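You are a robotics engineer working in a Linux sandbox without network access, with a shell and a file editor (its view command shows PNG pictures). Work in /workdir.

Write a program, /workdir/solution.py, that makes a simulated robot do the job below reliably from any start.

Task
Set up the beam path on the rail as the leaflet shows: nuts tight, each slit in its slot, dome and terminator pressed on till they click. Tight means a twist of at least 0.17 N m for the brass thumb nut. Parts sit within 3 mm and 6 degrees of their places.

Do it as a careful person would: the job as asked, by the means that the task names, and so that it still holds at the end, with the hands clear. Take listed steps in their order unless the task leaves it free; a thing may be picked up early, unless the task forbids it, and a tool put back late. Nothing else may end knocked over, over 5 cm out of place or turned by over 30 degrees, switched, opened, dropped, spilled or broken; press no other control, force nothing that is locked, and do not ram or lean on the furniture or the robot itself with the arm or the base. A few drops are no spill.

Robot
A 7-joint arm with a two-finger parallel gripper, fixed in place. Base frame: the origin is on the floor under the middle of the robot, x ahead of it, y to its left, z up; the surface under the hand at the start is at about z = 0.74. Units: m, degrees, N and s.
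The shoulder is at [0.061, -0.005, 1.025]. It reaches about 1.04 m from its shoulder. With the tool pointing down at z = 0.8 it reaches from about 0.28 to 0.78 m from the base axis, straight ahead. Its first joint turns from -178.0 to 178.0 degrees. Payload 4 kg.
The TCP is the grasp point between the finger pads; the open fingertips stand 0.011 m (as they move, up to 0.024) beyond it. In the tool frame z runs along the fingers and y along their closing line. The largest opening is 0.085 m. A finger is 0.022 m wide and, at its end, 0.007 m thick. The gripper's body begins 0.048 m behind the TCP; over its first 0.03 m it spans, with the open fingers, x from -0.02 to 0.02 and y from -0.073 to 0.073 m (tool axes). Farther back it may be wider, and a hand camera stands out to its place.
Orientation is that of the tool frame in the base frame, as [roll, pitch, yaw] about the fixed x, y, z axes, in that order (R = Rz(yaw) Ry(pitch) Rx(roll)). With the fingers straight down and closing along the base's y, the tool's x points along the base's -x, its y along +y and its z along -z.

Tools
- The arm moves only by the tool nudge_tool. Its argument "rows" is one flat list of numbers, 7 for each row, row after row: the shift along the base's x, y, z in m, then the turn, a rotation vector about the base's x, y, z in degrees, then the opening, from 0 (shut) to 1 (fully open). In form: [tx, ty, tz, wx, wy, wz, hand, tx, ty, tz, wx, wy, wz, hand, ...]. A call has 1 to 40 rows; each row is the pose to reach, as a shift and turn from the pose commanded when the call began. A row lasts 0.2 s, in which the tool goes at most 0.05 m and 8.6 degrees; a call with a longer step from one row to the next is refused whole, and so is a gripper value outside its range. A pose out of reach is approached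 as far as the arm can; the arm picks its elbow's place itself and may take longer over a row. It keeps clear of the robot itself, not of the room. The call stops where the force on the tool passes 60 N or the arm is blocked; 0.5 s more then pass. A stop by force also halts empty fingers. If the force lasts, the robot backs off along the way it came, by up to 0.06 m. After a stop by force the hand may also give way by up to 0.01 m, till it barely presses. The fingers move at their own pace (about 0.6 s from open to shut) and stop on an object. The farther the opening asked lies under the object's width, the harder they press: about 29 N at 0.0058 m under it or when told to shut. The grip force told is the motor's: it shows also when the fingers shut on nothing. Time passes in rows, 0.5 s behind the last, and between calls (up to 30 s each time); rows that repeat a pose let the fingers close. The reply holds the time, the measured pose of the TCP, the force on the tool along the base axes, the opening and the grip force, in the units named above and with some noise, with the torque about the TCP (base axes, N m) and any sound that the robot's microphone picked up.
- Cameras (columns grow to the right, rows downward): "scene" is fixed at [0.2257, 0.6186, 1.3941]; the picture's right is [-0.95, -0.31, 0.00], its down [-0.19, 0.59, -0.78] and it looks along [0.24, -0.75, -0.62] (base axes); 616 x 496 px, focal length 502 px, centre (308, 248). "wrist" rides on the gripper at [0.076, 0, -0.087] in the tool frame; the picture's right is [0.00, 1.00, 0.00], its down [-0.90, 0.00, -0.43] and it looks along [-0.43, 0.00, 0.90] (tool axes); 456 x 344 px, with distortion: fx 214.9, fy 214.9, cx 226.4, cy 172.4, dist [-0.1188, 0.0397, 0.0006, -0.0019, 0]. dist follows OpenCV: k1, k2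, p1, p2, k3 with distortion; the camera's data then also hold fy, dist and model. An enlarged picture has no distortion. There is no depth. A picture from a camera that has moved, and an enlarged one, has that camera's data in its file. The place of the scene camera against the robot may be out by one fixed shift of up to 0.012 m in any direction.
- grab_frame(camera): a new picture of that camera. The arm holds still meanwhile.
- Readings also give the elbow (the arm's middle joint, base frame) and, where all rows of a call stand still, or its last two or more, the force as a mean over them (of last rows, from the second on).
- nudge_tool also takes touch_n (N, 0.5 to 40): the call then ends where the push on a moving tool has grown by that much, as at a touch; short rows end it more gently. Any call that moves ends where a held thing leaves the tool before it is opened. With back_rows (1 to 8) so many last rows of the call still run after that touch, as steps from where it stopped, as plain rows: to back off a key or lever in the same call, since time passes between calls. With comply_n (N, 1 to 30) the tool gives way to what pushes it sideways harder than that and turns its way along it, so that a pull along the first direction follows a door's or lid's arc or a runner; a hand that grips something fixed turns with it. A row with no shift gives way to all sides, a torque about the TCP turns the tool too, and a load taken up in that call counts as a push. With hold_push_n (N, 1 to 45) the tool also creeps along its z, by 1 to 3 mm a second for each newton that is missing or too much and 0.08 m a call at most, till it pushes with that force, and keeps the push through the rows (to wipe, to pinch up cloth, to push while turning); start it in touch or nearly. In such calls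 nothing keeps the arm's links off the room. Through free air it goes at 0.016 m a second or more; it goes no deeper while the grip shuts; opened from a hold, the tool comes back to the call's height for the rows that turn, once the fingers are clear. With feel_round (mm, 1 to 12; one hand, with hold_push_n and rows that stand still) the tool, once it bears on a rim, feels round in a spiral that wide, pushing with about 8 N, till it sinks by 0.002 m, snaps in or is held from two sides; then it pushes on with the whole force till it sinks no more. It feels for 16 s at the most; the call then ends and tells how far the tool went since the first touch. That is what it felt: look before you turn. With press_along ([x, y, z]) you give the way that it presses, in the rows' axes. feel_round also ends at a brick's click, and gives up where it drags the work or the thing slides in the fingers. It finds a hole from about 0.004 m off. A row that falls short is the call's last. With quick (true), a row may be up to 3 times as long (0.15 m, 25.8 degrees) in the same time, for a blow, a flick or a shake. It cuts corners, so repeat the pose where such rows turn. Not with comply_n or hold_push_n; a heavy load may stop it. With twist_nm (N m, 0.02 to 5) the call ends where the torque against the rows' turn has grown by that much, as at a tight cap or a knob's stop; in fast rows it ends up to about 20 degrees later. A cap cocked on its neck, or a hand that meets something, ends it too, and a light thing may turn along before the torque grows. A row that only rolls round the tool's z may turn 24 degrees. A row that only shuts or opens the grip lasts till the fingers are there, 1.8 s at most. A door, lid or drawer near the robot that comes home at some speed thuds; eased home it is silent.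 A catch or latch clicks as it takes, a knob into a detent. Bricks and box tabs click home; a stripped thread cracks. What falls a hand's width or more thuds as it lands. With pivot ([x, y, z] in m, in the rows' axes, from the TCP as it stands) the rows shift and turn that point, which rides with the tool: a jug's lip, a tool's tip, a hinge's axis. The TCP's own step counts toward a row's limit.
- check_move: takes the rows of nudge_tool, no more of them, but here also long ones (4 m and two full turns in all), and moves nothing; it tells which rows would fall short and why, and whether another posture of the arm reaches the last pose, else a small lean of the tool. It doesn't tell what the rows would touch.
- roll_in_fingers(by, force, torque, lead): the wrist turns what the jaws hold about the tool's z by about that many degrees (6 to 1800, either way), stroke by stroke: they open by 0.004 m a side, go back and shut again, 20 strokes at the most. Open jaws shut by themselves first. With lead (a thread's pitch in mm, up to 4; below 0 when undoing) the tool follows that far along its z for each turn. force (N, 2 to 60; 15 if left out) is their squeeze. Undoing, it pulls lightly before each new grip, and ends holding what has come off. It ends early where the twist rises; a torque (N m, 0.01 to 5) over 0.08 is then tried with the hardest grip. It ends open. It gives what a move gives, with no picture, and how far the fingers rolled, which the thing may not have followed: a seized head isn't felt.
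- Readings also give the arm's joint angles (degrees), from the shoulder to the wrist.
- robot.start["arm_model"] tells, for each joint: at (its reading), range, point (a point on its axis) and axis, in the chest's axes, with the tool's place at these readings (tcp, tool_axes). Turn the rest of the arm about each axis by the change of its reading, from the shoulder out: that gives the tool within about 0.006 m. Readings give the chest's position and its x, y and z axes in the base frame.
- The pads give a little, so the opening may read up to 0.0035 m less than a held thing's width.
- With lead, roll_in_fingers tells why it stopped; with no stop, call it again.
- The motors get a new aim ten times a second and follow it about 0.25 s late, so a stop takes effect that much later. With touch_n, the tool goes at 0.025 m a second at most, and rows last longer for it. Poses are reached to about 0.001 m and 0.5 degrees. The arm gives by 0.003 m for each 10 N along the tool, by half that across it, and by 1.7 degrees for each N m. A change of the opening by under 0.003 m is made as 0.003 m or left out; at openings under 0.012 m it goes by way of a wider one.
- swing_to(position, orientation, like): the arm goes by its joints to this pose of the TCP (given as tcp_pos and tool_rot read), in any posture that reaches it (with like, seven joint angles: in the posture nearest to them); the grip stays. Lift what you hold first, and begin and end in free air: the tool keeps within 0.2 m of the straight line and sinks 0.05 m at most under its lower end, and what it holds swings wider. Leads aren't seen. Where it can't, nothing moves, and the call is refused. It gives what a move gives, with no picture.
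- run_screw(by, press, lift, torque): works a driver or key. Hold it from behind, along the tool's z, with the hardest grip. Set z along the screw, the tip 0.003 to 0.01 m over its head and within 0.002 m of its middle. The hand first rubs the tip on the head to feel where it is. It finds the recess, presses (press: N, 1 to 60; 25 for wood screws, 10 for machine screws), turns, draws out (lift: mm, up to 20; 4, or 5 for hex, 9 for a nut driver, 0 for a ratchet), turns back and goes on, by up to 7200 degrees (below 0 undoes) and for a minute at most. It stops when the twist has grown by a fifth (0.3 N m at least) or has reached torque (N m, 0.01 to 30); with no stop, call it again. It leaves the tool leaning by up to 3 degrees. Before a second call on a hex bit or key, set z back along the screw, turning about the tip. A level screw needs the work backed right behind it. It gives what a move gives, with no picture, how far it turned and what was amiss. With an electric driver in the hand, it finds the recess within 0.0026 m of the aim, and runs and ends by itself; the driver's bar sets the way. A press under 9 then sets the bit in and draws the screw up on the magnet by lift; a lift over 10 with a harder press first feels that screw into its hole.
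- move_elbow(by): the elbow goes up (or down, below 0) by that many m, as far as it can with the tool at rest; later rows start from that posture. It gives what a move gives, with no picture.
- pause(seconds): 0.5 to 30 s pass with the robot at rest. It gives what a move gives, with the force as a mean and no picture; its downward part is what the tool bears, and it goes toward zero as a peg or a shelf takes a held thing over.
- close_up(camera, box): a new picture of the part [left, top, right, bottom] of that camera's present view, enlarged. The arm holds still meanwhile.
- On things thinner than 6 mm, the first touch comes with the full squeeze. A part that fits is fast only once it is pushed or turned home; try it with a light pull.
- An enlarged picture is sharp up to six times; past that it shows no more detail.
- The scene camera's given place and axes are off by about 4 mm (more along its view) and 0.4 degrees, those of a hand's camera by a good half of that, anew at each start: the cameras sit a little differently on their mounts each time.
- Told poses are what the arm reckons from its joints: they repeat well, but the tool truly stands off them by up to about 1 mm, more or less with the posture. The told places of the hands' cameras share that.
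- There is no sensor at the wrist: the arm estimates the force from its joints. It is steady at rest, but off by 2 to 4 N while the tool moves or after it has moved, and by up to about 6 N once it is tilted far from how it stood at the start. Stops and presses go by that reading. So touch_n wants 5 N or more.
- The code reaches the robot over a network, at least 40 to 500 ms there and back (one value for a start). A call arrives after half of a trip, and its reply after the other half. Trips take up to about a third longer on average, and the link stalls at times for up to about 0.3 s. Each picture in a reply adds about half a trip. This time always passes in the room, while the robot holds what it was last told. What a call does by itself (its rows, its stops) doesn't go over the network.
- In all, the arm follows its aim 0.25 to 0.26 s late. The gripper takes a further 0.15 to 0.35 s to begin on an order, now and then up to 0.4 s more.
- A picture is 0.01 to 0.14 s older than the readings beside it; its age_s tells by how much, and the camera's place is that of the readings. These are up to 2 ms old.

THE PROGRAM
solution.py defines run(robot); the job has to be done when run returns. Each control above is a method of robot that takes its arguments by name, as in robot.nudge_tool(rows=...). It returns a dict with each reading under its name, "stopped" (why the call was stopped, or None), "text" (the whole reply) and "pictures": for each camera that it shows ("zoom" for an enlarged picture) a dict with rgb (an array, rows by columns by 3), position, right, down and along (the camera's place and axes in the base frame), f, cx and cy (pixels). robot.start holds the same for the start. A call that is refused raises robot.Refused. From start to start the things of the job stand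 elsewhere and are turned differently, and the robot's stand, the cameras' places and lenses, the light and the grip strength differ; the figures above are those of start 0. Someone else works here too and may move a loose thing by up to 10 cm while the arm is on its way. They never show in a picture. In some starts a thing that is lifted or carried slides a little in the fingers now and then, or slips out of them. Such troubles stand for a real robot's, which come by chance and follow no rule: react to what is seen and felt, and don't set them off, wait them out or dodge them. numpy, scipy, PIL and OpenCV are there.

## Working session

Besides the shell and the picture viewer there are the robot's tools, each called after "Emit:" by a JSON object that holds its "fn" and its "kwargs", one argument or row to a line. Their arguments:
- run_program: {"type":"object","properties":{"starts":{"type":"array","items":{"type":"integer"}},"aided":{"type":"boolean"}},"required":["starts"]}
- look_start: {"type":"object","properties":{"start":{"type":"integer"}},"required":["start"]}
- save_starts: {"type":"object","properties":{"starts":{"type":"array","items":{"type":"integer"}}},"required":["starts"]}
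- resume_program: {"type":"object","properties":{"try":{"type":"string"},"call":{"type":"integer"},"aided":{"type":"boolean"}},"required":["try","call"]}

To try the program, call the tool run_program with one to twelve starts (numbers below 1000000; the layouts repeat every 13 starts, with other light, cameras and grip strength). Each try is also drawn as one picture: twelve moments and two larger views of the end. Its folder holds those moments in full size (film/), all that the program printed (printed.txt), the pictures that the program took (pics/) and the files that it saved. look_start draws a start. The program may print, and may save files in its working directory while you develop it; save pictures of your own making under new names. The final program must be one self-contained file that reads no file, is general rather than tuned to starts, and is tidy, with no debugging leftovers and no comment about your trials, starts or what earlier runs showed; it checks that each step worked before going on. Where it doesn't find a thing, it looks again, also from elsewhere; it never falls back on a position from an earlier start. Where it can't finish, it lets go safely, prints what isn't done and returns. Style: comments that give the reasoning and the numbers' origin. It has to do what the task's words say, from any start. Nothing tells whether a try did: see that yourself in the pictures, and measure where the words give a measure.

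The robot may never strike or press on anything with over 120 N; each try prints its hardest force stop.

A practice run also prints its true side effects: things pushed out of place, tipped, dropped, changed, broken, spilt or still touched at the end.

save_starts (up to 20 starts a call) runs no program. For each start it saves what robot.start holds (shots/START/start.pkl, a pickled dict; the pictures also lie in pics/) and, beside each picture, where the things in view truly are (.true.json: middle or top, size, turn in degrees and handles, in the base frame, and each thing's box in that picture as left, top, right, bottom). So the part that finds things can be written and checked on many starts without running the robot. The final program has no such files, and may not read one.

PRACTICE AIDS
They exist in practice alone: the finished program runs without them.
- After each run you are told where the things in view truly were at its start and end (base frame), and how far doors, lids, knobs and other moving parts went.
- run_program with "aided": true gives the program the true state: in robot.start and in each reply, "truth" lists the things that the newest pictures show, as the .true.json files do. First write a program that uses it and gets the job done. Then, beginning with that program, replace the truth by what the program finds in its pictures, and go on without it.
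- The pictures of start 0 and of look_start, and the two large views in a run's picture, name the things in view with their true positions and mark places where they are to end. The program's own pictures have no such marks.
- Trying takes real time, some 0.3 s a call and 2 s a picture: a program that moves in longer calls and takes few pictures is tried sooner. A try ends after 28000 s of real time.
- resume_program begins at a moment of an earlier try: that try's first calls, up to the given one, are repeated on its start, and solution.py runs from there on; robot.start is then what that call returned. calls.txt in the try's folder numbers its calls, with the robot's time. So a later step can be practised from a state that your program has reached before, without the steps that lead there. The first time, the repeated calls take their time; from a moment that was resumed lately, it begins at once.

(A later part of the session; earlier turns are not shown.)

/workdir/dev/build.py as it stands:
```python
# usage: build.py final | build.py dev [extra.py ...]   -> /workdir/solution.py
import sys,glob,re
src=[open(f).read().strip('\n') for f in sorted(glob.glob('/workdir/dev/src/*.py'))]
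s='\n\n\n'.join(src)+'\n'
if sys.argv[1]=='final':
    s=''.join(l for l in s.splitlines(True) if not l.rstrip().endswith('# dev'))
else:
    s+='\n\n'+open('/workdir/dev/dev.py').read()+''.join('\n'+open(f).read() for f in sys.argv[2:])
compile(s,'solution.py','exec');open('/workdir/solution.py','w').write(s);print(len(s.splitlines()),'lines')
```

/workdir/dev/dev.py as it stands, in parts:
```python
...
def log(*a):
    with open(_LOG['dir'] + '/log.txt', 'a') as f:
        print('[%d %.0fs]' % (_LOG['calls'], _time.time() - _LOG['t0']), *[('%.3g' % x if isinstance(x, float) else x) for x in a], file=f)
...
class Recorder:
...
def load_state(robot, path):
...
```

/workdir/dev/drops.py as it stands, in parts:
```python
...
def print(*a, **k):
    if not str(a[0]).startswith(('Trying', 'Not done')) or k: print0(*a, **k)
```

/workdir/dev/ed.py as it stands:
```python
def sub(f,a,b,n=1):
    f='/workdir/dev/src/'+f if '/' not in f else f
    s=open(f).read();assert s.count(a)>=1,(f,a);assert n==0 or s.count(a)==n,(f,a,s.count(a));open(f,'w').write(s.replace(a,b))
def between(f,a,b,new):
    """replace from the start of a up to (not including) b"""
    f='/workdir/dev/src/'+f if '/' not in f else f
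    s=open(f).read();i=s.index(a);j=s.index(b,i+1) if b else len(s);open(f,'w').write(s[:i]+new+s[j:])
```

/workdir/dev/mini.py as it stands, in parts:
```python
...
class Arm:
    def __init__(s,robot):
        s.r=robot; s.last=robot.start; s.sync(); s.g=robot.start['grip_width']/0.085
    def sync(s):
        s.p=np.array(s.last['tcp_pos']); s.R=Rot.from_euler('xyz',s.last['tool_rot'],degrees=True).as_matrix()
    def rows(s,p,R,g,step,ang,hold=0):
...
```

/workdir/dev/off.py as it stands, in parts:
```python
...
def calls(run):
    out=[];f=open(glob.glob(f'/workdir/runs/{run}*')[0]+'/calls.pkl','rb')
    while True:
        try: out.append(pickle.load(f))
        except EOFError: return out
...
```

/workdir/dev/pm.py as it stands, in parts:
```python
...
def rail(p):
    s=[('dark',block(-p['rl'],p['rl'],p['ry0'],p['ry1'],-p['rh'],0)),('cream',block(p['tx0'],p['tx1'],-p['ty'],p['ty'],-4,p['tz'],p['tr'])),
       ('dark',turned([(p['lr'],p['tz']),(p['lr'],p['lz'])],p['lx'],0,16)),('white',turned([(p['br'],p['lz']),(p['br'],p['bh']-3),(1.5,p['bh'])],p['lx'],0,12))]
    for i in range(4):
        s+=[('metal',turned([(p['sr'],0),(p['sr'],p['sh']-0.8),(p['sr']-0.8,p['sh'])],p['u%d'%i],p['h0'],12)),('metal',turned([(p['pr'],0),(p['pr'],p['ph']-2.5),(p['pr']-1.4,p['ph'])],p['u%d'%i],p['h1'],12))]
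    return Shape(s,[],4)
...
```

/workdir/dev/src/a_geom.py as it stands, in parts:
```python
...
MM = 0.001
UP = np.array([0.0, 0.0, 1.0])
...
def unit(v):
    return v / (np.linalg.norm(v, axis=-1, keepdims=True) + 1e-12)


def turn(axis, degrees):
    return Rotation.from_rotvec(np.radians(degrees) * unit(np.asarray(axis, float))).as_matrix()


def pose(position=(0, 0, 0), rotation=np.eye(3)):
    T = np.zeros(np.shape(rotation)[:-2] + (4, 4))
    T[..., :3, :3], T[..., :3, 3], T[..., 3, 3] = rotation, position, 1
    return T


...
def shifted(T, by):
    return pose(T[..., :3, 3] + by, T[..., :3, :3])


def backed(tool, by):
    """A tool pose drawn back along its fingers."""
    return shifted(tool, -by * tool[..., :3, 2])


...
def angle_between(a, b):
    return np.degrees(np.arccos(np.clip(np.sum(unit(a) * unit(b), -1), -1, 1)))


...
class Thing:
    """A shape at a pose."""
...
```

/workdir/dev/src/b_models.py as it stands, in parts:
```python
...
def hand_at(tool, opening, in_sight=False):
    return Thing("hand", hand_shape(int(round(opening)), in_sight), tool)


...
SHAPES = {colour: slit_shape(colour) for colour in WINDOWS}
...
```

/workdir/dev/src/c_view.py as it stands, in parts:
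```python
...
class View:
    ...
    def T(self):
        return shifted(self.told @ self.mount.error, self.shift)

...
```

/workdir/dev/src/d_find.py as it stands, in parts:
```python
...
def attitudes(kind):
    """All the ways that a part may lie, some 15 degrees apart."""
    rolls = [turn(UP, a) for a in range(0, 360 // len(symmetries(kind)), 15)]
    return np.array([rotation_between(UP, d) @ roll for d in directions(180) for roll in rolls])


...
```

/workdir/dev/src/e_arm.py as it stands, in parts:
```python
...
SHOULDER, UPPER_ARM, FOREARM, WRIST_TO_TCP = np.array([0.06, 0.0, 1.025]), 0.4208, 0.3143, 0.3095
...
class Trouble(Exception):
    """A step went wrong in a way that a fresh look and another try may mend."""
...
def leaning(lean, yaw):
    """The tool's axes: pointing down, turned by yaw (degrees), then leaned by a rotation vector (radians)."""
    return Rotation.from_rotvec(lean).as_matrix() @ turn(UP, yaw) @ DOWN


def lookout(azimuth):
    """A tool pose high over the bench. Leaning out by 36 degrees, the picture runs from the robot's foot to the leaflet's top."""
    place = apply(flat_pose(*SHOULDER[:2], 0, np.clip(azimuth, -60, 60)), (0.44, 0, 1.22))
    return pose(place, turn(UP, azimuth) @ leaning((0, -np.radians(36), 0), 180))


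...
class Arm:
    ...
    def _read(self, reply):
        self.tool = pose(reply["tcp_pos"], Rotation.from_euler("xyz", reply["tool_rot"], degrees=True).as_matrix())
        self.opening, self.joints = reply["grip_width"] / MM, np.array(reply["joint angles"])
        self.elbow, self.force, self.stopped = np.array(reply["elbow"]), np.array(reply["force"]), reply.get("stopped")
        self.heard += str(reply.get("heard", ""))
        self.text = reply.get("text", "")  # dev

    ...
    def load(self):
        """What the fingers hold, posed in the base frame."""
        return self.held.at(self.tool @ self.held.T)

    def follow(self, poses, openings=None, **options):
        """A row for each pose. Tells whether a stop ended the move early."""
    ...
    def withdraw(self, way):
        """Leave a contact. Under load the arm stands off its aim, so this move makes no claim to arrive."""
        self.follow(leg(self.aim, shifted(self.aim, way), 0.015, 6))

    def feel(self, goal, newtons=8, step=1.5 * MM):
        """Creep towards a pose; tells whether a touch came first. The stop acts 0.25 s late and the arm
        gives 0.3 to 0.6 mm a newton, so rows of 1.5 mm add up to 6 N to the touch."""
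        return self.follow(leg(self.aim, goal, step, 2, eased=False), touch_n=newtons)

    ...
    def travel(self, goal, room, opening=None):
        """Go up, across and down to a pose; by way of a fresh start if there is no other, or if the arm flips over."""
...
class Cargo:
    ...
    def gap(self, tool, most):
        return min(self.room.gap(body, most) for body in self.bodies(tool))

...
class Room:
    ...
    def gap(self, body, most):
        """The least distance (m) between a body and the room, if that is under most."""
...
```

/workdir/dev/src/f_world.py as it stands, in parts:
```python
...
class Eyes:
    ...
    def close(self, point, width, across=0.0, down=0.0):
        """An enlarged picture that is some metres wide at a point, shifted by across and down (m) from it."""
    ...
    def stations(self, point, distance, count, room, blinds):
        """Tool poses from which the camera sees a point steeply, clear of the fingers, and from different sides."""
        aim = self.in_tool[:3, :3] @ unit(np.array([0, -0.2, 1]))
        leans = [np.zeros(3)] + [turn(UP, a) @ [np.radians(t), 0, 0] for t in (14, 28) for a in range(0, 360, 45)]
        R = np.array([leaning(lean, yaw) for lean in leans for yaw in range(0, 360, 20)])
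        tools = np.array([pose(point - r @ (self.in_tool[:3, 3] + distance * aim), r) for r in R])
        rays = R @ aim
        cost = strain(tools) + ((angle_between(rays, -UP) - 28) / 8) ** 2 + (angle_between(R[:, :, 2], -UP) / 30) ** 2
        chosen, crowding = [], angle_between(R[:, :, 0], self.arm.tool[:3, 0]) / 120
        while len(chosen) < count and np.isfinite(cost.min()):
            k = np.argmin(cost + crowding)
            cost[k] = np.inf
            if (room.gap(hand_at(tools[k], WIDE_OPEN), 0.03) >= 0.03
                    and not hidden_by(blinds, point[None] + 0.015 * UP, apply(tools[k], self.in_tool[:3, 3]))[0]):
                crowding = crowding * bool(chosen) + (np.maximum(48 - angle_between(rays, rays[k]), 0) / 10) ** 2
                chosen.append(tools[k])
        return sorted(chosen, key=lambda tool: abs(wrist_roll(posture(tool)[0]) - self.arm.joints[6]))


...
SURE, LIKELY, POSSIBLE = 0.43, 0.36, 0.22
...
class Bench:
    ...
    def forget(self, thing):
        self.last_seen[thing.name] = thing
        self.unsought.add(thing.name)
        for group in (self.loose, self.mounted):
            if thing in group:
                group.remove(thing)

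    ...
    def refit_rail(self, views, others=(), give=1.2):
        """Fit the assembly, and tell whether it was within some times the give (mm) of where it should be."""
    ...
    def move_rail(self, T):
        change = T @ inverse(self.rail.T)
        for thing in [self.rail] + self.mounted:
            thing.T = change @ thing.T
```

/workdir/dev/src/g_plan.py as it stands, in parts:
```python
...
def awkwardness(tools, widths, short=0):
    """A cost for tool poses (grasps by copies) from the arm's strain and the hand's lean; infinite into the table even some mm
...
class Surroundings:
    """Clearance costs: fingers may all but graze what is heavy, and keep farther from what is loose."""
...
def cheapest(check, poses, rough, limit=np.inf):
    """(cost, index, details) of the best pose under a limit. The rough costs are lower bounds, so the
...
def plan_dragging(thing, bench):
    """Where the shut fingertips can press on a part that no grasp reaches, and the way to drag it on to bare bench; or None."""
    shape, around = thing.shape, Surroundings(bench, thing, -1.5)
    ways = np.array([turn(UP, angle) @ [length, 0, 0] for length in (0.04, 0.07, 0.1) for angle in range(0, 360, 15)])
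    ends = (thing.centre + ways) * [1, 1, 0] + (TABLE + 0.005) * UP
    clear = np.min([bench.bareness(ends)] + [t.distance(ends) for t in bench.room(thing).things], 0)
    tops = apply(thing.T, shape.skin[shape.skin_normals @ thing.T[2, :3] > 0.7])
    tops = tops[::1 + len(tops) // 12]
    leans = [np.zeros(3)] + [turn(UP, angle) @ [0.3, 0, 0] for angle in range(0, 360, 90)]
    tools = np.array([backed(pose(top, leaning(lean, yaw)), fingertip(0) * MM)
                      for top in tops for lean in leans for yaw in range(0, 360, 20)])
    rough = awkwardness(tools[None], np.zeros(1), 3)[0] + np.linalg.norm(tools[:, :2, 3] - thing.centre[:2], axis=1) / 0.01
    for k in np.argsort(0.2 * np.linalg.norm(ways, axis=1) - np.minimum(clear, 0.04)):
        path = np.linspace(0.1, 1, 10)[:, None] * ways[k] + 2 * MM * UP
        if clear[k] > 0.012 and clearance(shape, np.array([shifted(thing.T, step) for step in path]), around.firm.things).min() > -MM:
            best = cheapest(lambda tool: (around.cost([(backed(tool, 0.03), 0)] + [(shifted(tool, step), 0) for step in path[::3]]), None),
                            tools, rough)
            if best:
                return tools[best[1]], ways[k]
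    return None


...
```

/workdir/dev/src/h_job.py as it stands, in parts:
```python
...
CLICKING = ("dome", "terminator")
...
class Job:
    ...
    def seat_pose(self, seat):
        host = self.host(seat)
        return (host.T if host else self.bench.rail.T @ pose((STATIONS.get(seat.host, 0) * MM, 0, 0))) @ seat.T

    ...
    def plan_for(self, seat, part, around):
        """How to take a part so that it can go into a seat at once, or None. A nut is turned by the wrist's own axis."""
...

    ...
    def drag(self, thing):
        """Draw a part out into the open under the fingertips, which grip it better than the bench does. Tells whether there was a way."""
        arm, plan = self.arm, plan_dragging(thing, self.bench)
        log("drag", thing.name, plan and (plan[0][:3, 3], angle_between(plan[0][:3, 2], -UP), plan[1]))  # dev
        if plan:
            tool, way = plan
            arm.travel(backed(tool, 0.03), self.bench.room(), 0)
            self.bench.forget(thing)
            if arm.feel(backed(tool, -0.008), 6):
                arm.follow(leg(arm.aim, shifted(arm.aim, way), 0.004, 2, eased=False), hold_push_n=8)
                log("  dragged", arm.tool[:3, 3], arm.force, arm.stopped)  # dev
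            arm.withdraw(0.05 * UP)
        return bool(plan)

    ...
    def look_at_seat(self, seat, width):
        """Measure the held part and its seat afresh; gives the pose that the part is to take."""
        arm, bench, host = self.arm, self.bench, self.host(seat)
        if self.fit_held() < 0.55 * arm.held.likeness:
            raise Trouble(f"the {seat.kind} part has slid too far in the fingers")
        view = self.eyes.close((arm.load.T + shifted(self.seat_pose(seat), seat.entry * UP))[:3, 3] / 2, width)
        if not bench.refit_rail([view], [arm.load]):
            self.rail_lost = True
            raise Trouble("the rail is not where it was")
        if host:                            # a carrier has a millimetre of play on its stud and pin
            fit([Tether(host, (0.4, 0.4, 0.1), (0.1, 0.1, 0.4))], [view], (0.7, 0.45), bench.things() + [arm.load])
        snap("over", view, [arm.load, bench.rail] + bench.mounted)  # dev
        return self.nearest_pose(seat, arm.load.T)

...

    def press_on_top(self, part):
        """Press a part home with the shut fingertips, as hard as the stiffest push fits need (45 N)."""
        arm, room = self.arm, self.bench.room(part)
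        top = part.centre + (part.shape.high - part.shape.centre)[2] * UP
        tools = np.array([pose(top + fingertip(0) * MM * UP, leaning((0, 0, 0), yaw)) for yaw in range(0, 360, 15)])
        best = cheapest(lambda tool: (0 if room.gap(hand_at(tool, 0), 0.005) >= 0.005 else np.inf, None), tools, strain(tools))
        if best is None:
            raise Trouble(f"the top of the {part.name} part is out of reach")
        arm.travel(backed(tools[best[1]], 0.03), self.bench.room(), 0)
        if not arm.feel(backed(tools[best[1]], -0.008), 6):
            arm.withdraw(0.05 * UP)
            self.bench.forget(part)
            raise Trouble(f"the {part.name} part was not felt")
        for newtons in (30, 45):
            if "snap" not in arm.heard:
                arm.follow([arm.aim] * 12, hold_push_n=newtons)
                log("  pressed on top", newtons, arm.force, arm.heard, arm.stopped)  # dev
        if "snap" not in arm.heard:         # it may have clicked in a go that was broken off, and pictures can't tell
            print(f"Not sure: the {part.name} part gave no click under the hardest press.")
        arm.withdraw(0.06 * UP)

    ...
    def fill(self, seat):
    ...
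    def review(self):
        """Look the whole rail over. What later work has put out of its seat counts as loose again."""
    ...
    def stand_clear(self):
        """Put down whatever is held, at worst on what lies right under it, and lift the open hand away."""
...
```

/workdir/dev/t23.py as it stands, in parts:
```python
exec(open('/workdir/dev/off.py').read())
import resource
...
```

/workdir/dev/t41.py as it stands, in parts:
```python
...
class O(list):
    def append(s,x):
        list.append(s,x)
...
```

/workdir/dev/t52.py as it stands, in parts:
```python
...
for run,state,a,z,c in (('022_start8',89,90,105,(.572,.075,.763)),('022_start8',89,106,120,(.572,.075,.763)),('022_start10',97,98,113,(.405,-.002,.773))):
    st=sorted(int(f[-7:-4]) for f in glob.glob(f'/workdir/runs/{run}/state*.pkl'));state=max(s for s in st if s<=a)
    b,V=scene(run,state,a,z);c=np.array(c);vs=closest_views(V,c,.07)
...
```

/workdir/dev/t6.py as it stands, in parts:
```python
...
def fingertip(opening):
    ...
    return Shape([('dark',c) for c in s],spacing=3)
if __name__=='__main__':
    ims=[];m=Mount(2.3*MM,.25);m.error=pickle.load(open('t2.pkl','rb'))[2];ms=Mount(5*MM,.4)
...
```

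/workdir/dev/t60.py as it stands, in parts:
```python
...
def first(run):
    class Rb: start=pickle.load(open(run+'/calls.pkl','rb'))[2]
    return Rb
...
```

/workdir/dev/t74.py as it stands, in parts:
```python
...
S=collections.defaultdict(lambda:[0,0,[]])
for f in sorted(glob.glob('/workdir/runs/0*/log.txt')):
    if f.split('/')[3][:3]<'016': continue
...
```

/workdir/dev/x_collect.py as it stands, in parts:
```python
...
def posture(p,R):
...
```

```bash
cd /workdir && cat > /tmp/ed2.py <<'EOF'
exec(open('/workdir/dev/ed.py').read())
sub('e_arm.py','''def lookout(azimuth):''','''def attitudes(tilts, sides=8):
    """The tool's axes at every 20 degrees of yaw: upright, and leaned to some sides by some angles (degrees)."""
    leans = [np.zeros(3)] + [turn(UP, side * 360 / sides) @ [np.radians(tilt), 0, 0] for tilt in tilts for side in range(sides)]
    return np.array([leaning(lean, yaw) for lean in leans for yaw in range(0, 360, 20)])


def lookout(azimuth):''')
sub('f_world.py','''        aim = self.in_tool[:3, :3] @ unit(np.array([0, -0.2, 1]))
        leans = [np.zeros(3)] + [turn(UP, a) @ [np.radians(t), 0, 0] for t in (14, 28) for a in range(0, 360, 45)]
        R = np.array([leaning(lean, yaw) for lean in leans for yaw in range(0, 360, 20)])
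''','''        aim, R = self.in_tool[:3, :3] @ unit(np.array([0, -0.2, 1])), attitudes((14, 28))
''')
sub('g_plan.py','''    leans = [np.zeros(3)] + [turn(UP, angle) @ [0.3, 0, 0] for angle in range(0, 360, 90)]
    tools = np.array([backed(pose(top, leaning(lean, yaw)), fingertip(0) * MM)
                      for top in tops for lean in leans for yaw in range(0, 360, 20)])
''','''    tools = np.array([backed(pose(top, R), fingertip(0) * MM) for top, R in itertools.product(tops, attitudes([17], 4))])
''')
between('h_job.py','    def press_on_top(self, part):','            arm.withdraw(0.05 * UP)\n            self.bench.forget(part)','''    def press_on_top(self, part):
        """Press a part home with the shut fingertips, as hard as the stiffest push fits need (45 N).
        The press goes straight down, and the hand leans only as far as its reach demands."""
        arm, room = self.arm, self.bench.room(part)
        top = part.centre + (part.shape.high - part.shape.centre)[2] * UP
        tools = np.array([backed(pose(top, R), fingertip(0) * MM) for R in attitudes((6, 12, 20, 30))])
        best = cheapest(lambda tool: (0 if room.gap(hand_at(tool, 0), 0.005) >= 0.005 else np.inf, None), tools,
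                        awkwardness(tools[None], np.zeros(1))[0] + (angle_between(tools[:, :3, 2], -UP) / 10) ** 2)
        if best is None:
            raise Trouble(f"the top of the {part.name} part is out of reach")
        log("  press lean", angle_between(tools[best[1]][:3, 2], -UP))  # dev
        arm.travel(shifted(tools[best[1]], 0.03 * UP), self.bench.room(), 0)
        if not arm.feel(shifted(tools[best[1]], -0.008 * UP), 6):
''')
sub('h_job.py','arm.follow([arm.aim] * 12, hold_push_n=newtons)','arm.follow([arm.aim] * 12, hold_push_n=newtons, press_along=[0, 0, -1])')
sub('h_job.py','''        view = self.eyes.close((arm.load.T + shifted(self.seat_pose(seat), seat.entry * UP))[:3, 3] / 2, width)
        if not bench.refit_rail([view], [arm.load]):
            self.rail_lost = True
''','''        middle = (arm.load.T + shifted(self.seat_pose(seat), seat.entry * UP))[:3, 3] / 2
        views = (self.eyes.close(middle, size) for size in (width, 2 * width))      # a close picture may show too little of the rail
        view = next((view for view in views if bench.refit_rail([view], [arm.load])), None)
        if view is None:
            self.rail_lost = True
''')
sub('/workdir/dev/t60.py',"pickle.load(open(run+'/calls.pkl','rb'))[2]","pickle.load(open('/workdir/shots/0/start.pkl','rb'))")
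EOF
python3 /tmp/ed2.py; cat dev/j1.py dev/dry.py dev/quick.py | head -120; awk 'length>140 && !/# dev$/{print FILENAME": "FNR": "length}' dev/src/*.py
```

```text
P=dict(bias=.15,cw=.3,sunk=25,float=6,rest=15,n=24,climbers=20,stages=((1,1.6),(1,1.6),(.7,1.6),(.7,.8),(.5,.8),(.5,.8),(.35,.8),(.3,.5),(.2,.5)),final=4,dens=1)
def drawn(weights, count):
    """Indices of so many samples, drawn evenly by their weights, and the weight that each stands for."""
    total = np.cumsum(weights)
    return np.searchsorted(total, (np.arange(count) + 0.5) / count * total[-1]), total[-1] / count


ASPECTS = directions(300)


@functools.cache
def aspects(shape):
    """For each of the ASPECTS, what shows from there: edge samples and their length (mm), surface samples and their area."""
    rows = []
    for way in ASPECTS:
        eye = shape.centre + 0.25 * way
        edges, _ = shape.visible_edges(eye)
        across = np.cross(shape.tangents[edges], way)
        length, across = shape.length[edges] * np.linalg.norm(across, axis=1) + 1e-6, unit(across)
        # Edges that fall together in the picture share the credit for the one line that shows there.
        s, t = ((shape.points[edges] @ axes.T - np.sum(shape.points[edges] * axes, 1)) / MM for axes in (across, np.cross(across, way)))
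        crowd = np.sum(np.exp(-s * s / 1.5) * np.maximum(1 - np.abs(t) / length, 0) * (across @ across.T) ** 8, 1)
        some_edges, length = drawn(length / crowd**P['dens'], 72)
        some_skin, area = drawn(np.maximum(shape.skin_normals @ way, 0) * shape.skin_areas * ~shape.hides(shape.skin, eye), 48)
        rows.append((edges[some_edges], length, some_skin, area))
    return [np.array(column) for column in zip(*rows)]


class Sight:
    """One view's say on many poses of a shape round a spot, with the known things in the way."""

    def __init__(self, shape, view, spot, others):
        self.shape, self.view, self.scale = shape, view, view.pixel_size(spot)
        self.colours, self.colour_of = np.unique(shape.skin_colours, return_inverse=True)
        self.colour_maps = np.array([view.colour_map(colour) for colour in self.colours])
        low, high = (np.clip(view.project(spot) + side * 1.8 * shape.radius / self.scale, 0, view.size).astype(int) for side in (-1, 1))
        step = math.ceil(MM / self.scale)
        pixels = np.stack(np.meshgrid(*(np.arange(a, b, step) + (step - 1) / 2 for a, b in zip(low, high))), -1)
        rays = view.rays(pixels.reshape(-1, 2))
        depth = np.min([np.full(len(rays), 9.0)] + [other.cast(view.eye, rays) for other in others], 0) * (rays @ view.T[:3, 2])
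        depth = depth.reshape(pixels.shape[:2]).repeat(step, 0).repeat(step, 1)[:high[1] - low[1], :high[0] - low[0]]
        self.depth = np.full(view.clear.shape, 9.0, np.float32)
        self.depth[low[1]:high[1], low[0]:high[0]] = depth + 2 * MM
        self.depth *= cv2.erode(np.uint8(view.clear), np.ones((5, 5), np.uint8), borderValue=0)

    def _pixels(self, q):
        xy = np.clip(q[..., :2] / q[..., 2:] * self.view.f + self.view.c + 0.5, 0, self.view.size - 1).astype(int)
        return xy[..., 1], xy[..., 0], q[..., 2] < self.depth[xy[..., 1], xy[..., 0]]

    def merit(self, poses, blur):
        shape, T = self.shape, inverse(self.view.T) @ poses
        R, p = T[:, :3, :3].transpose(0, 2, 1), T[:, None, :3, 3]
        nearest = np.argmin(((shape.centre @ R + p[:, 0])[:, None] @ T[:, :3, :3])[:, 0] @ ASPECTS.T, 1)
        edges, length, skin, area = (column[nearest] for column in aspects(shape))
        q, tangents = shape.points[edges] @ R + p, shape.tangents[edges] @ R
        rows, columns, shown = self._pixels(q)
        ways = way_of(tangents[..., :2] - q[..., :2] * tangents[..., 2:] / q[..., 2:])
        found = self.view.edge_maps(blur * MM / self.scale)[ways, rows, columns] / 100
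        merit = length * np.sum(shown * (found - P['bias']), 1)
        rows, columns, shown = self._pixels(shape.skin[skin] @ R + p)
        fits = self.colour_maps[self.colour_of[skin], rows, columns] / 255 - 0.5
        fits = np.where((self.colours == "grey")[self.colour_of[skin]], 0.5 * (fits - 0.5), fits)     # grey is everywhere
        return merit + P['cw'] * area * np.sum(shown * fits, 1)


@functools.cache
def feelers(shape):
    """Some well-spread points of a shape, its farthest corners among them."""
    points = np.vstack([shape.corners, shape.skin])
    chosen, away = [], np.linalg.norm(points - shape.centre, axis=1)
    hull=np.unique(np.argmax(shape.corners@directions(60).T,0))
    for _ in range(48):
        bonus=np.zeros(len(points));bonus[:len(shape.corners)]=1.0
        chosen.append(points[(away*(1+bonus)).argmax()])
        away = np.minimum(away, np.linalg.norm(points - chosen[-1], axis=1))
    return np.array(chosen)


def clearance(shape, poses, others):
    """How far (m) each pose stays off the table and other things; below 0, how deep it lies in them."""
    points = feelers(shape) @ poses[:, :3, :3].transpose(0, 2, 1) + poses[:, None, :3, 3]
    least = points[..., 2].ravel() - TABLE
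    for other in others:
        least = np.minimum(least, other.shape.gaps(other.local(points.reshape(-1, 3)), 5 * MM))
    return least.reshape(len(poses), -1).min(1)


def _gaps(self, points, most):
    """The distances (up to most) of points from the material; below 0 inside it."""
    gaps = np.full(len(points), most)
    for (low, high), planes in zip(self.boxes, self.hulls):
        near = np.flatnonzero(((points > low - most) & (points < high + most)).all(1))
        gaps[near] = np.minimum(gaps[near], (planes[:, :3] @ points[near].T + planes[:, 3:]).max(0))
    near = np.flatnonzero(gaps < 0)
    for planes in self.hollows:
        gaps[near] = np.maximum(gaps[near], -(planes[:, :3] @ points[near].T + planes[:, 3:]).max(0))
    return gaps
Shape.gaps=_gaps

def climb(merit, poses, scatter, stages):
    rng, rows = np.random.default_rng(0), np.arange(len(poses))
    for size, blur in stages:
        steps = size * rng.normal(size=(len(poses), P['n'], 6)) @ scatter.T
        steps[:, 0] = 0
        tried = (poses[:, None] @ from_twist(steps.reshape(-1, 6)).reshape(len(poses), -1, 4, 4))
        scores = merit(tried.reshape(-1, 4, 4), blur).reshape(len(poses), -1)
        poses, scores = tried[rows, scores.argmax(1)], scores.max(1)
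    return poses, scores


def best_pose2(kind, spot, views, others):
    shape, mark, views = SHAPES[kind], mark_of(kind), closest_views(views, spot, 0.03)
    others = [o for o in others if o.distance(spot[None])[0] < 0.08]
    sights = [Sight(shape, view, spot, others) for view in views]
    ups = np.array([rest[2, :3] for rest, _ in rests(kind)])

    def merit(poses, blur, physics=1):
        m=sum(sight.merit(poses, blur) for sight in sights)/max(len(sights),1)*3
        if not physics: return m
        gap = clearance(shape, poses, others) / MM
```

```bash
cd /workdir && cat > dev/t80.py <<'EOF'
exec(open('/workdir/dev/off.py').read())
import multiprocessing as mp, io, contextlib
S0=pickle.load(open('/workdir/shots/0/start.pkl','rb'))
class Fake:
    class Refused(Exception): pass
    def __init__(s): s.start=dict(S0);s.T=None;s.swings=0
    def reply(s,**k):
        j,_=posture(s.T);el=[0,0,SHOULDER[2]+UPPER_ARM*math.cos(math.radians(j[1]))]
        return {'tcp_pos':s.T[:3,3],'tool_rot':Rotation.from_matrix(s.T[:3,:3]).as_euler('xyz',degrees=True),'grip_width':s.w,'joint angles':j,'elbow':el,'force':[0,0,0],**k}
    w=0.035
    def nudge_tool(s,rows,**o):
        r=np.reshape(rows,(-1,7))[-1];s.T=pose(s.T[:3,3]+r[:3],Rotation.from_rotvec(r[3:6],degrees=True).as_matrix()@s.T[:3,:3]);s.w=r[6]*0.085
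        return s.reply(stopped='touch' if 'touch_n' in o else None,heard='snap' if 'hold_push_n' in o else '')
    def swing_to(s,position,orientation,like):
        s.swings+=1;s.T=pose(position,Rotation.from_euler('xyz',orientation,degrees=True).as_matrix());return s.reply()
    def move_elbow(s,by): return s.reply()
def one(a):
    path,out=a;rb=Fake();job=load_state(rb,path);b=job.bench;res=[]
    b.move_rail(shifted(b.rail.T,out*unit(b.rail.T[:3,3]*[1,1,0])))
    b.furniture=[f for f in b.furniture if out==0 or f.name!='easel']
    b.loose=[];b.mounted=[]
    for seat in job.seats:
        seat.part=Thing(seat.kind,SHAPES[seat.kind],job.seat_pose(seat));seat.part.likeness=SURE
        if seat.kind in CLICKING:
            b.loose=[seat.part];rb.T=lookout(0);job.arm._read(rb.reply());job.arm.aim=job.arm.tool;rb.swings=0
            try: job.press_on_top(seat.part);res.append('%s lean %.0f sw%d'%(seat.kind[:4],angle_between(rb.T[:3,2],-UP),rb.swings))
            except Trouble as e: res.append(seat.kind+' FAIL '+str(e))
        if seat.kind=='nut':
            b.loose=[seat.part]
            if job.plan_for(seat,seat.part,Surroundings(b,seat.part)) is None: res.append('NUT '+seat.host)
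        b.loose=[];b.mounted.append(seat.part)
        n=len(job.eyes.stations(seat.part.centre,0.26,3,b.room(),b.furniture+[b.rail]))
        if n<3: res.append(f'{seat.kind}: {n} stations')
    return path[14:26],int(path.split('start')[1].split('/')[0])%13,out,res
if __name__=='__main__':
    seen={}
    for run in sorted(glob.glob('/workdir/runs/0*'),reverse=True):
        st=sorted(glob.glob(run+'/state*.pkl'))
        if st: seen.setdefault(int(run.split('start')[1])%13,st[-1])
    print(sorted(seen))
    with mp.Pool(2) as pool:
        for r in pool.imap(one,[(seen[L],o) for L in sorted(seen) for o in (-0.04,0,0.04)]): print(*r,flush=True)
EOF
export OMP_NUM_THREADS=1 OPENBLAS_NUM_THREADS=1; time timeout 570 python3 dev/t80.py
```

```text
[0, 1, 2, 3, 4, 5, 6, 7, 8, 9, 10, 11, 12]
039_start78/ 0 -0.04 ['dome lean 0 sw0', 'term lean 0 sw0']
039_start78/ 0 0 ['dome lean 0 sw0', 'term lean 0 sw0']
039_start78/ 0 0.04 ['dome lean 0 sw0', 'term lean 0 sw0']
039_start79/ 1 -0.04 ['dome lean 0 sw0', 'term lean 0 sw0']
039_start79/ 1 0 ['dome lean 6 sw0', 'term lean 0 sw0']
039_start79/ 1 0.04 ['dome lean 12 sw0', 'term lean 6 sw0']
039_start80/ 2 -0.04 ['dome lean 0 sw0', 'term lean 0 sw0']
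039_start80/ 2 0 ['dome lean 0 sw0', 'term lean 0 sw0']
039_start80/ 2 0.04 ['dome lean 0 sw0', 'term lean 0 sw0']
020_start55/ 3 -0.04 ['dome lean 0 sw0', 'term lean 0 sw0']
020_start55/ 3 0 ['dome lean 0 sw0', 'term lean 0 sw0']
020_start55/ 3 0.04 ['dome lean 0 sw0', 'term lean 0 sw0']
026_start69/ 4 -0.04 ['dome lean 0 sw0', 'term lean 0 sw0']
026_start69/ 4 0 ['dome lean 0 sw0', 'term lean 0 sw0']
026_start69/ 4 0.04 ['dome lean 0 sw0', 'term lean 0 sw0']
020_start57/ 5 -0.04 ['dome lean 0 sw0', 'term lean 0 sw0']
020_start57/ 5 0 ['dome lean 6 sw0', 'term lean 0 sw0']
020_start57/ 5 0.04 ['dome lean 12 sw0', 'term lean 0 sw0']
033_start58/ 6 -0.04 ['dome lean 0 sw0', 'term lean 0 sw0']
033_start58/ 6 0 ['dome lean 0 sw0', 'term lean 0 sw0']
033_start58/ 6 0.04 ['dome lean 0 sw0', 'term lean 0 sw0']
026_start33/ 7 -0.04 ['dome lean 0 sw0', 'term lean 0 sw0']
026_start33/ 7 0 ['dome lean 0 sw0', 'term lean 0 sw0']
026_start33/ 7 0.04 ['dome lean 0 sw0', 'term lean 0 sw0']
033_start60/ 8 -0.04 ['dome lean 0 sw0', 'term lean 0 sw0']
033_start60/ 8 0 ['dome lean 0 sw0', 'term lean 6 sw0']
033_start60/ 8 0.04 ['dome lean 0 sw0', 'term lean 12 sw0']
031_start35/ 9 -0.04 ['dome lean 0 sw0', 'term lean 0 sw0']
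031_start35/ 9 0 ['dome lean 0 sw0', 'term lean 0 sw0']
031_start35/ 9 0.04 ['dome lean 0 sw0', 'term lean 0 sw0']
031_start36/ 10 -0.04 ['dome lean 0 sw0', 'term lean 0 sw0']
031_start36/ 10 0 ['dome lean 0 sw0', 'term lean 0 sw0']
031_start36/ 10 0.04 ['dome lean 0 sw0', 'term lean 0 sw0']
033_start50/ 11 -0.04 ['dome lean 0 sw0', 'term lean 0 sw0']
033_start50/ 11 0 ['dome lean 0 sw0', 'term lean 0 sw0']
033_start50/ 11 0.04 ['dome lean 0 sw0', 'term lean 0 sw0']
039_start77/ 12 -0.04 ['dome lean 0 sw0', 'term lean 0 sw0']
039_start77/ 12 0 ['dome lean 0 sw0', 'term lean 0 sw0']
039_start77/ 12 0.04 ['dome lean 0 sw0', 'term lean 0 sw0']
real	0m29.256s
user	0m53.478s
sys	0m0.314s
```

```bash
cd /workdir && cat > dev/r79.py <<'EOF'
def run(robot):
    job = load_state(Recorder(robot), '/workdir/runs/039_start79/state590.pkl')
    Job.press_held = lambda self: "snap" in self.arm.heard
    for seat in job.seats: job.fill(seat)
    job.review(); job.stand_clear()
    print([str(s) for s in job.seats if not s.part])
EOF
python3 dev/build.py dev dev/r79.py
```

```text
2807 lines
```

Emit:
{"fn": "resume_program", "kwargs": {
  "try": "039_start79",
  "call": 589
}}

```text
start 79: the program ran to its end; ended at 1809 s after 70 calls; force stops 0; side effects: none; picture: runs/040_start79/film.png
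truly, at the start (base frame, m): alignment rail middle [0.457, 0.513, 0.788], turned -41.0 degrees; silver slit holder middle [0.085, 0.665, 0.772], turned -45.0 degrees; sample stage middle [0.164, 0.598, 0.762], turned -45.0 degrees; teal slit holder middle [0.187, 0.811, 0.772], turned -142.0 degrees; strip detector middle [0.264, 0.697, 0.783], turned -45.0 degrees; brass scatter screen middle [0.187, 0.694, 0.774], turned -45.0 degrees; orange foil cassette middle [0.675, 0.306, 0.748], turned 107.0 degrees; red divergence slit middle [0.743, 0.264, 0.763], turned -10.0 degrees; yellow beam mask middle [0.655, 0.117, 0.771], turned -157.0 degrees; blue guard slit middle [0.564, 0.245, 0.771], turned -154.0 degrees; green receiving slit middle [0.748, 0.113, 0.744], turned 70.0 degrees; white beta filter middle [0.702, 0.231, 0.76], turned 45.0 degrees; purple attenuator middle [0.648, 0.168, 0.774], turned -45.0 degrees; orange foil cassette middle [0.707, 0.299, 0.763], turned -42.0 degrees; pink powder mount middle [0.486, 0.253, 0.747], turned -72.0 degrees; brass thumb nut middle [0.481, 0.182, 0.749], turned 78.0 degrees
truly, at the end (base frame, m): alignment rail middle [0.457, 0.513, 0.788], turned -41.0 degrees; silver slit holder middle [0.381, 0.583, 0.784], turned -41.0 degrees; sample stage middle [0.46, 0.526, 0.774], turned -42.0 degrees; teal slit holder middle [0.527, 0.455, 0.784], turned -41.0 degrees; strip detector middle [0.597, 0.394, 0.795], turned -41.0 degrees; brass scatter screen middle [0.477, 0.544, 0.794], turned -42.0 degrees; orange foil cassette middle [0.562, 0.444, 0.803], turned -42.0 degrees; red divergence slit middle [0.385, 0.6, 0.803], turned 139.0 degrees; yellow beam mask middle [0.403, 0.585, 0.803], turned -41.0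 degrees; blue guard slit middle [0.42, 0.569, 0.803], turned -41.0 degrees; green receiving slit middle [0.508, 0.491, 0.803], turned 138.0 degrees; white beta filter middle [0.525, 0.476, 0.803], turned -41.0 degrees; purple attenuator middle [0.543, 0.461, 0.803], turned -41.0 degrees; orange foil cassette middle [0.366, 0.616, 0.803], turned -42.0 degrees; pink powder mount middle [0.465, 0.53, 0.791], turned -36.0 degrees; brass thumb nut middle [0.499, 0.422, 0.775], turned -105.0 degrees
[]
```

```bash
cd /workdir && cut -c1-200 runs/040_start79/log.txt | grep -v "sits\|edges" | head -70; grep hold_push runs/040_start79/calls.log | sed 's/joint angles.*chest axes[^;]*;//' | cut -c1-600
```

```text
[590 2902s] STATE dome
[590 2902s]   press lean 6
[594 2934s]   pressed on top 30 [ -3.7 -10.   30.2] snap None
[596 2941s] rail support 0.71 moved [-0.2  0.1 -0.3] 0.0858
[596 2941s] confirm dome was 0.43 now 0.666 moved [-0.3  0.3  0.1] 0.15
[596 2941s] STATE screen
[596 2948s] take screen cost 2.73 lean in part 15 lean 17 tip [ 0.   2.2 32. ] 10 22
[598 2962s] confirm screen was 0.683 now 0.652 moved [ 0.2 -0.9  0. ] 1.07
[600 2968s]   at grasp: touched False [ 0.2 -0.2 -0.6] 0.285 joints [ 91.3  60.2  21.1  57.1 -10.6  50.1 -31.8] force [-0.7 -0.9  0.4]
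[601 2969s]   width 9.9 of 10 force [-0.2 -0.9  1.4]
[602 2970s]   held screen support 0.71 0.72  change in tool [0.2 0.5 0.3] [ 0.2 -0.1  0.3]
[603 2975s]   low True 132
[605 2986s]   held screen support 0.73 0.73  change in tool [ 0.2 -0.3  0. ] [ 0.  -0.2  0.3]
[606 2988s] rail support 0.704 moved [-0.4 -0.2  0.2] 0.105
[608 2992s]   held screen support 0.78 0.78  change in tool [ 0.1  0.4 -0.2] [-0.  -0.2 -0.1]
[609 2994s] rail support 0.696 moved [-0.1 -0.2 -0.1] 0.0993
[610 2997s]   lined up [ 0.6  0.2 20.2] joints [ 58.5  54.3  13.5  60.2 -13.   51.5   3.8] force [ 0.7 -0.7  0.7]
[611 3015s]   touched True off seat [0.3 0.1 0.9] force [-1.4 -0.6  1.5] 
[614 3022s] rail support 0.741 moved [0.3 0.4 0.1] 0.0584
[614 3022s] confirm screen was 0.43 now 0.699 moved [-0.5 -0.5  1.9] 1.34
[614 3022s] STATE terminator
[614 3024s] take terminator cost 6.39 lean in part 45 lean 45 tip [-2.   0.  10.3] 15.2 27.2
[618 3036s] confirm terminator was 0.43 now 0.43 moved [-0.1 -0.1  0.1] 0.216
[620 3041s]   at grasp: touched False [-0.3  0.5 -0.4] 0.239 joints [-17.2  64.8  15.8  70.7 -66.4  69.1 -49.4] force [-0.6 -0.2 -1. ]
[621 3043s]   width 14.8 of 15.2 force [-0.3 -0.6 -0.8]
[622 3043s]   held terminator support 0.61 0.61  change in tool [0.4 0.8 0.3] [-0.   0.1  0.4]
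[623 3048s]   low False 
[626 3069s]   elbow 0.0337 [  63.2   44.    18.7   95.6   63.    21.7 -104.3]
[627 3070s]   held terminator support 0.75 0.75  change in tool [ 0.2  0.  -0.3] [0.1 0.1 0.3]
[628 3072s] rail support 0.815 moved [-0.7  0.1 -0.1] 0.146
[630 3076s]   held terminator support 0.77 0.77  change in tool [-0.  -0.1 -0. ] [0.1 0.2 0.1]
[631 3078s] rail support 0.819 moved [ 0.2 -0.2 -0.1] 0.121
[632 3081s]   lined up [-0.4 -0.3  8.2] joints [  64.4   46.2   20.4   95.8   64.1   20.3 -106.7] force [-0.9  0.1 -1.5]
[633 3091s]   touched True off seat [-0.3 -0.1  2.1] force [-0.9 -1.4  0.2] 
[636 3096s] rail support 0.793 moved [-0.4 -0.1 -0. ] 0.102
[636 3096s] confirm terminator was 0.43 now 0.543 moved [-0.3  0.2  0.5] 0.193
[636 3096s] STATE terminator
[636 3096s]   press lean 0.000115
[639 3128s]   pressed on top 30 [-9.8 -7.6 29.1] snap None
[641 3136s] rail support 0.723 moved [0.5 0.5 0.5] 0.273
[641 3136s] confirm terminator was 0.43 now 0.35 moved [ 0.2  0.5 -0.3] 0.286
[643 3143s]   elbow 0.0229 [ 55.9  40.2 -19.9  51.9  26.   85.2  68. ]
[658 3178s] rail support 0.663 moved [ 0.1  0.1 -0.6] 0.102
[658 3178s] confirm nut was 0.43 now 0.777 moved [0.1 0.3 0.2] 0.377
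[658 3178s] confirm nut was 0.43 now 0.748 moved [0.4 0.1 0.1] 0.929
[658 3179s] confirm nut was 0.43 now 0.495 moved [-0.1  0.3 -0. ] 0.333
[658 3179s] confirm nut was 0.43 now 0.473 moved [0.3 0.3 0.6] 0.749
[658 3179s] confirm orange was 0.43 now 0.709 moved [-0.2 -0.2 -0.3] 0.401
[658 3179s] confirm red was 0.43 now 0.685 moved [ 0.1 -0.2 -0.4] 0.16
[658 3179s] confirm yellow was 0.43 now 0.654 moved [-0.1  0.2 -0.5] 1.36
[658 3180s] confirm blue was 0.43 now 0.704 moved [-0.2  0.3  0. ] 0.916
[658 3180s] confirm green was 0.43 now 0.645 moved [ 0.4 -0.2 -0.5] 1.18
[658 3180s] confirm white was 0.43 now 0.244 moved [-0.4  0.4 -1.2] 1.49
[658 3180s] confirm purple was 0.43 now 0.637 moved [ 0.3 -0.1  0.1] 0.897
[658 3181s] confirm orange was 0.43 now 0.697 moved [ 0.5 -0.5 -1.3] 0.645
[658 3181s] confirm powder was 0.43 now 0.526 moved [ 0.4 -0.1 -0.5] 0.43
[658 3181s] confirm dome was 0.43 now 0.743 moved [-0.  -0.8  0.5] 0.321
[658 3181s] confirm screen was 0.43 now 0.522 moved [-0.3 -0.1 -2.9] 1.36
[658 3181s] confirm terminator was 0.43 now 0.488 moved [-0.5 -0.5 -0.4] 0.69
594 nudge_tool {'rows': 12, 'hold_push_n': 30, 'press_along': [0, 0, -1]} | clock: 1655.1 ; tcp_pos: [0.3238, 0.6508, 0.8777] ; tool_rot: [174.6, -3.8, 140.2] ; force: [-3.7, -10.0, 30.2] ; mean force: [-2.91, -8.19, 24.47] ; moment: [-0.19, -0.12, -0.23] ; grip_width: 0.0 ; grasp_force: 28.5 ;  heard: snap
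639 nudge_tool {'rows': 12, 'hold_push_n': 30, 'press_along': [0, 0, -1]} | clock: 1762.7 ; tcp_pos: [0.6044, 0.4064, 0.8726] ; tool_rot: [179.8, -0.3, 59.7] ; force: [-9.8, -7.6, 29.1] ; mean force: [-8.46, -6.37, 24.61] ; moment: [-0.11, -0.17, -0.27] ; grip_width: 0.0 ; grasp_force: 28.3 ;  heard: snap
```

```bash
cd /workdir && python3 dev/build.py final && rm -rf dev/src_v12 && cp -r dev/src dev/src_v12 && md5sum solution.py && grep -n -i "# dev\|\blog(\|snap(\|keep(\|save_state\|pickle\|open(\|truth\|start [0-9]\|trial" solution.py; awk 'length>140' solution.py | wc -l; python3 -m pyflakes solution.py 2>&1 | head; sed -n 1,40p solution.py
```

```text
2688 lines
2db1fbdd7ea3f5853313cadf01e67ffe  solution.py
1706:    def in_the_open(self, points):
1812:            return all(self.in_the_open(apply(thing.T, thing.shape.feelers))) and all(
1849:        maps.allowed = self.in_the_open(maps.ground.reshape(-1, 3)).reshape(maps.allowed.shape)
0
python3.13: No module named pyflakes
"""Sets up the beam path on the rail, in the order of the leaflet: the four carriers, their nuts, the eight
slits, the powder mount, the dome, the scatter screen and the terminator.

There is no depth camera, so every thing has a solid model, whose edges and colours are fitted to wrist
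pictures taken from several sides. The same models tell which grasps and ways are free. Each part is looked at
again just before it is taken, in the fingers, and in its seat, and it is lowered by touch. What lies so that it
can't go straight in is set down and taken anew; what slips or is moved is looked for again. At the end the
whole rail is checked, and whatever is not done is printed.

Poses are 4 x 4 matrices in the base frame, in metres. Models, openings and clearances are in millimetres.
"""
import collections
import contextlib
import copy
import functools
import itertools
import math

import cv2
import numpy as np
from scipy import linalg, ndimage
from scipy.sparse.csgraph import dijkstra
from scipy.spatial import ConvexHull, KDTree
from scipy.spatial.transform import Rotation

MM = 0.001
UP = np.array([0.0, 0.0, 1.0])


# ------------------------------------------------------------------ poses (4 x 4, metres)

def unit(v):
    return v / (np.linalg.norm(v, axis=-1, keepdims=True) + 1e-12)


def turn(axis, degrees):
    return Rotation.from_rotvec(np.radians(degrees) * unit(np.asarray(axis, float))).as_matrix()


def pose(position=(0, 0, 0), rotation=np.eye(3)):
```

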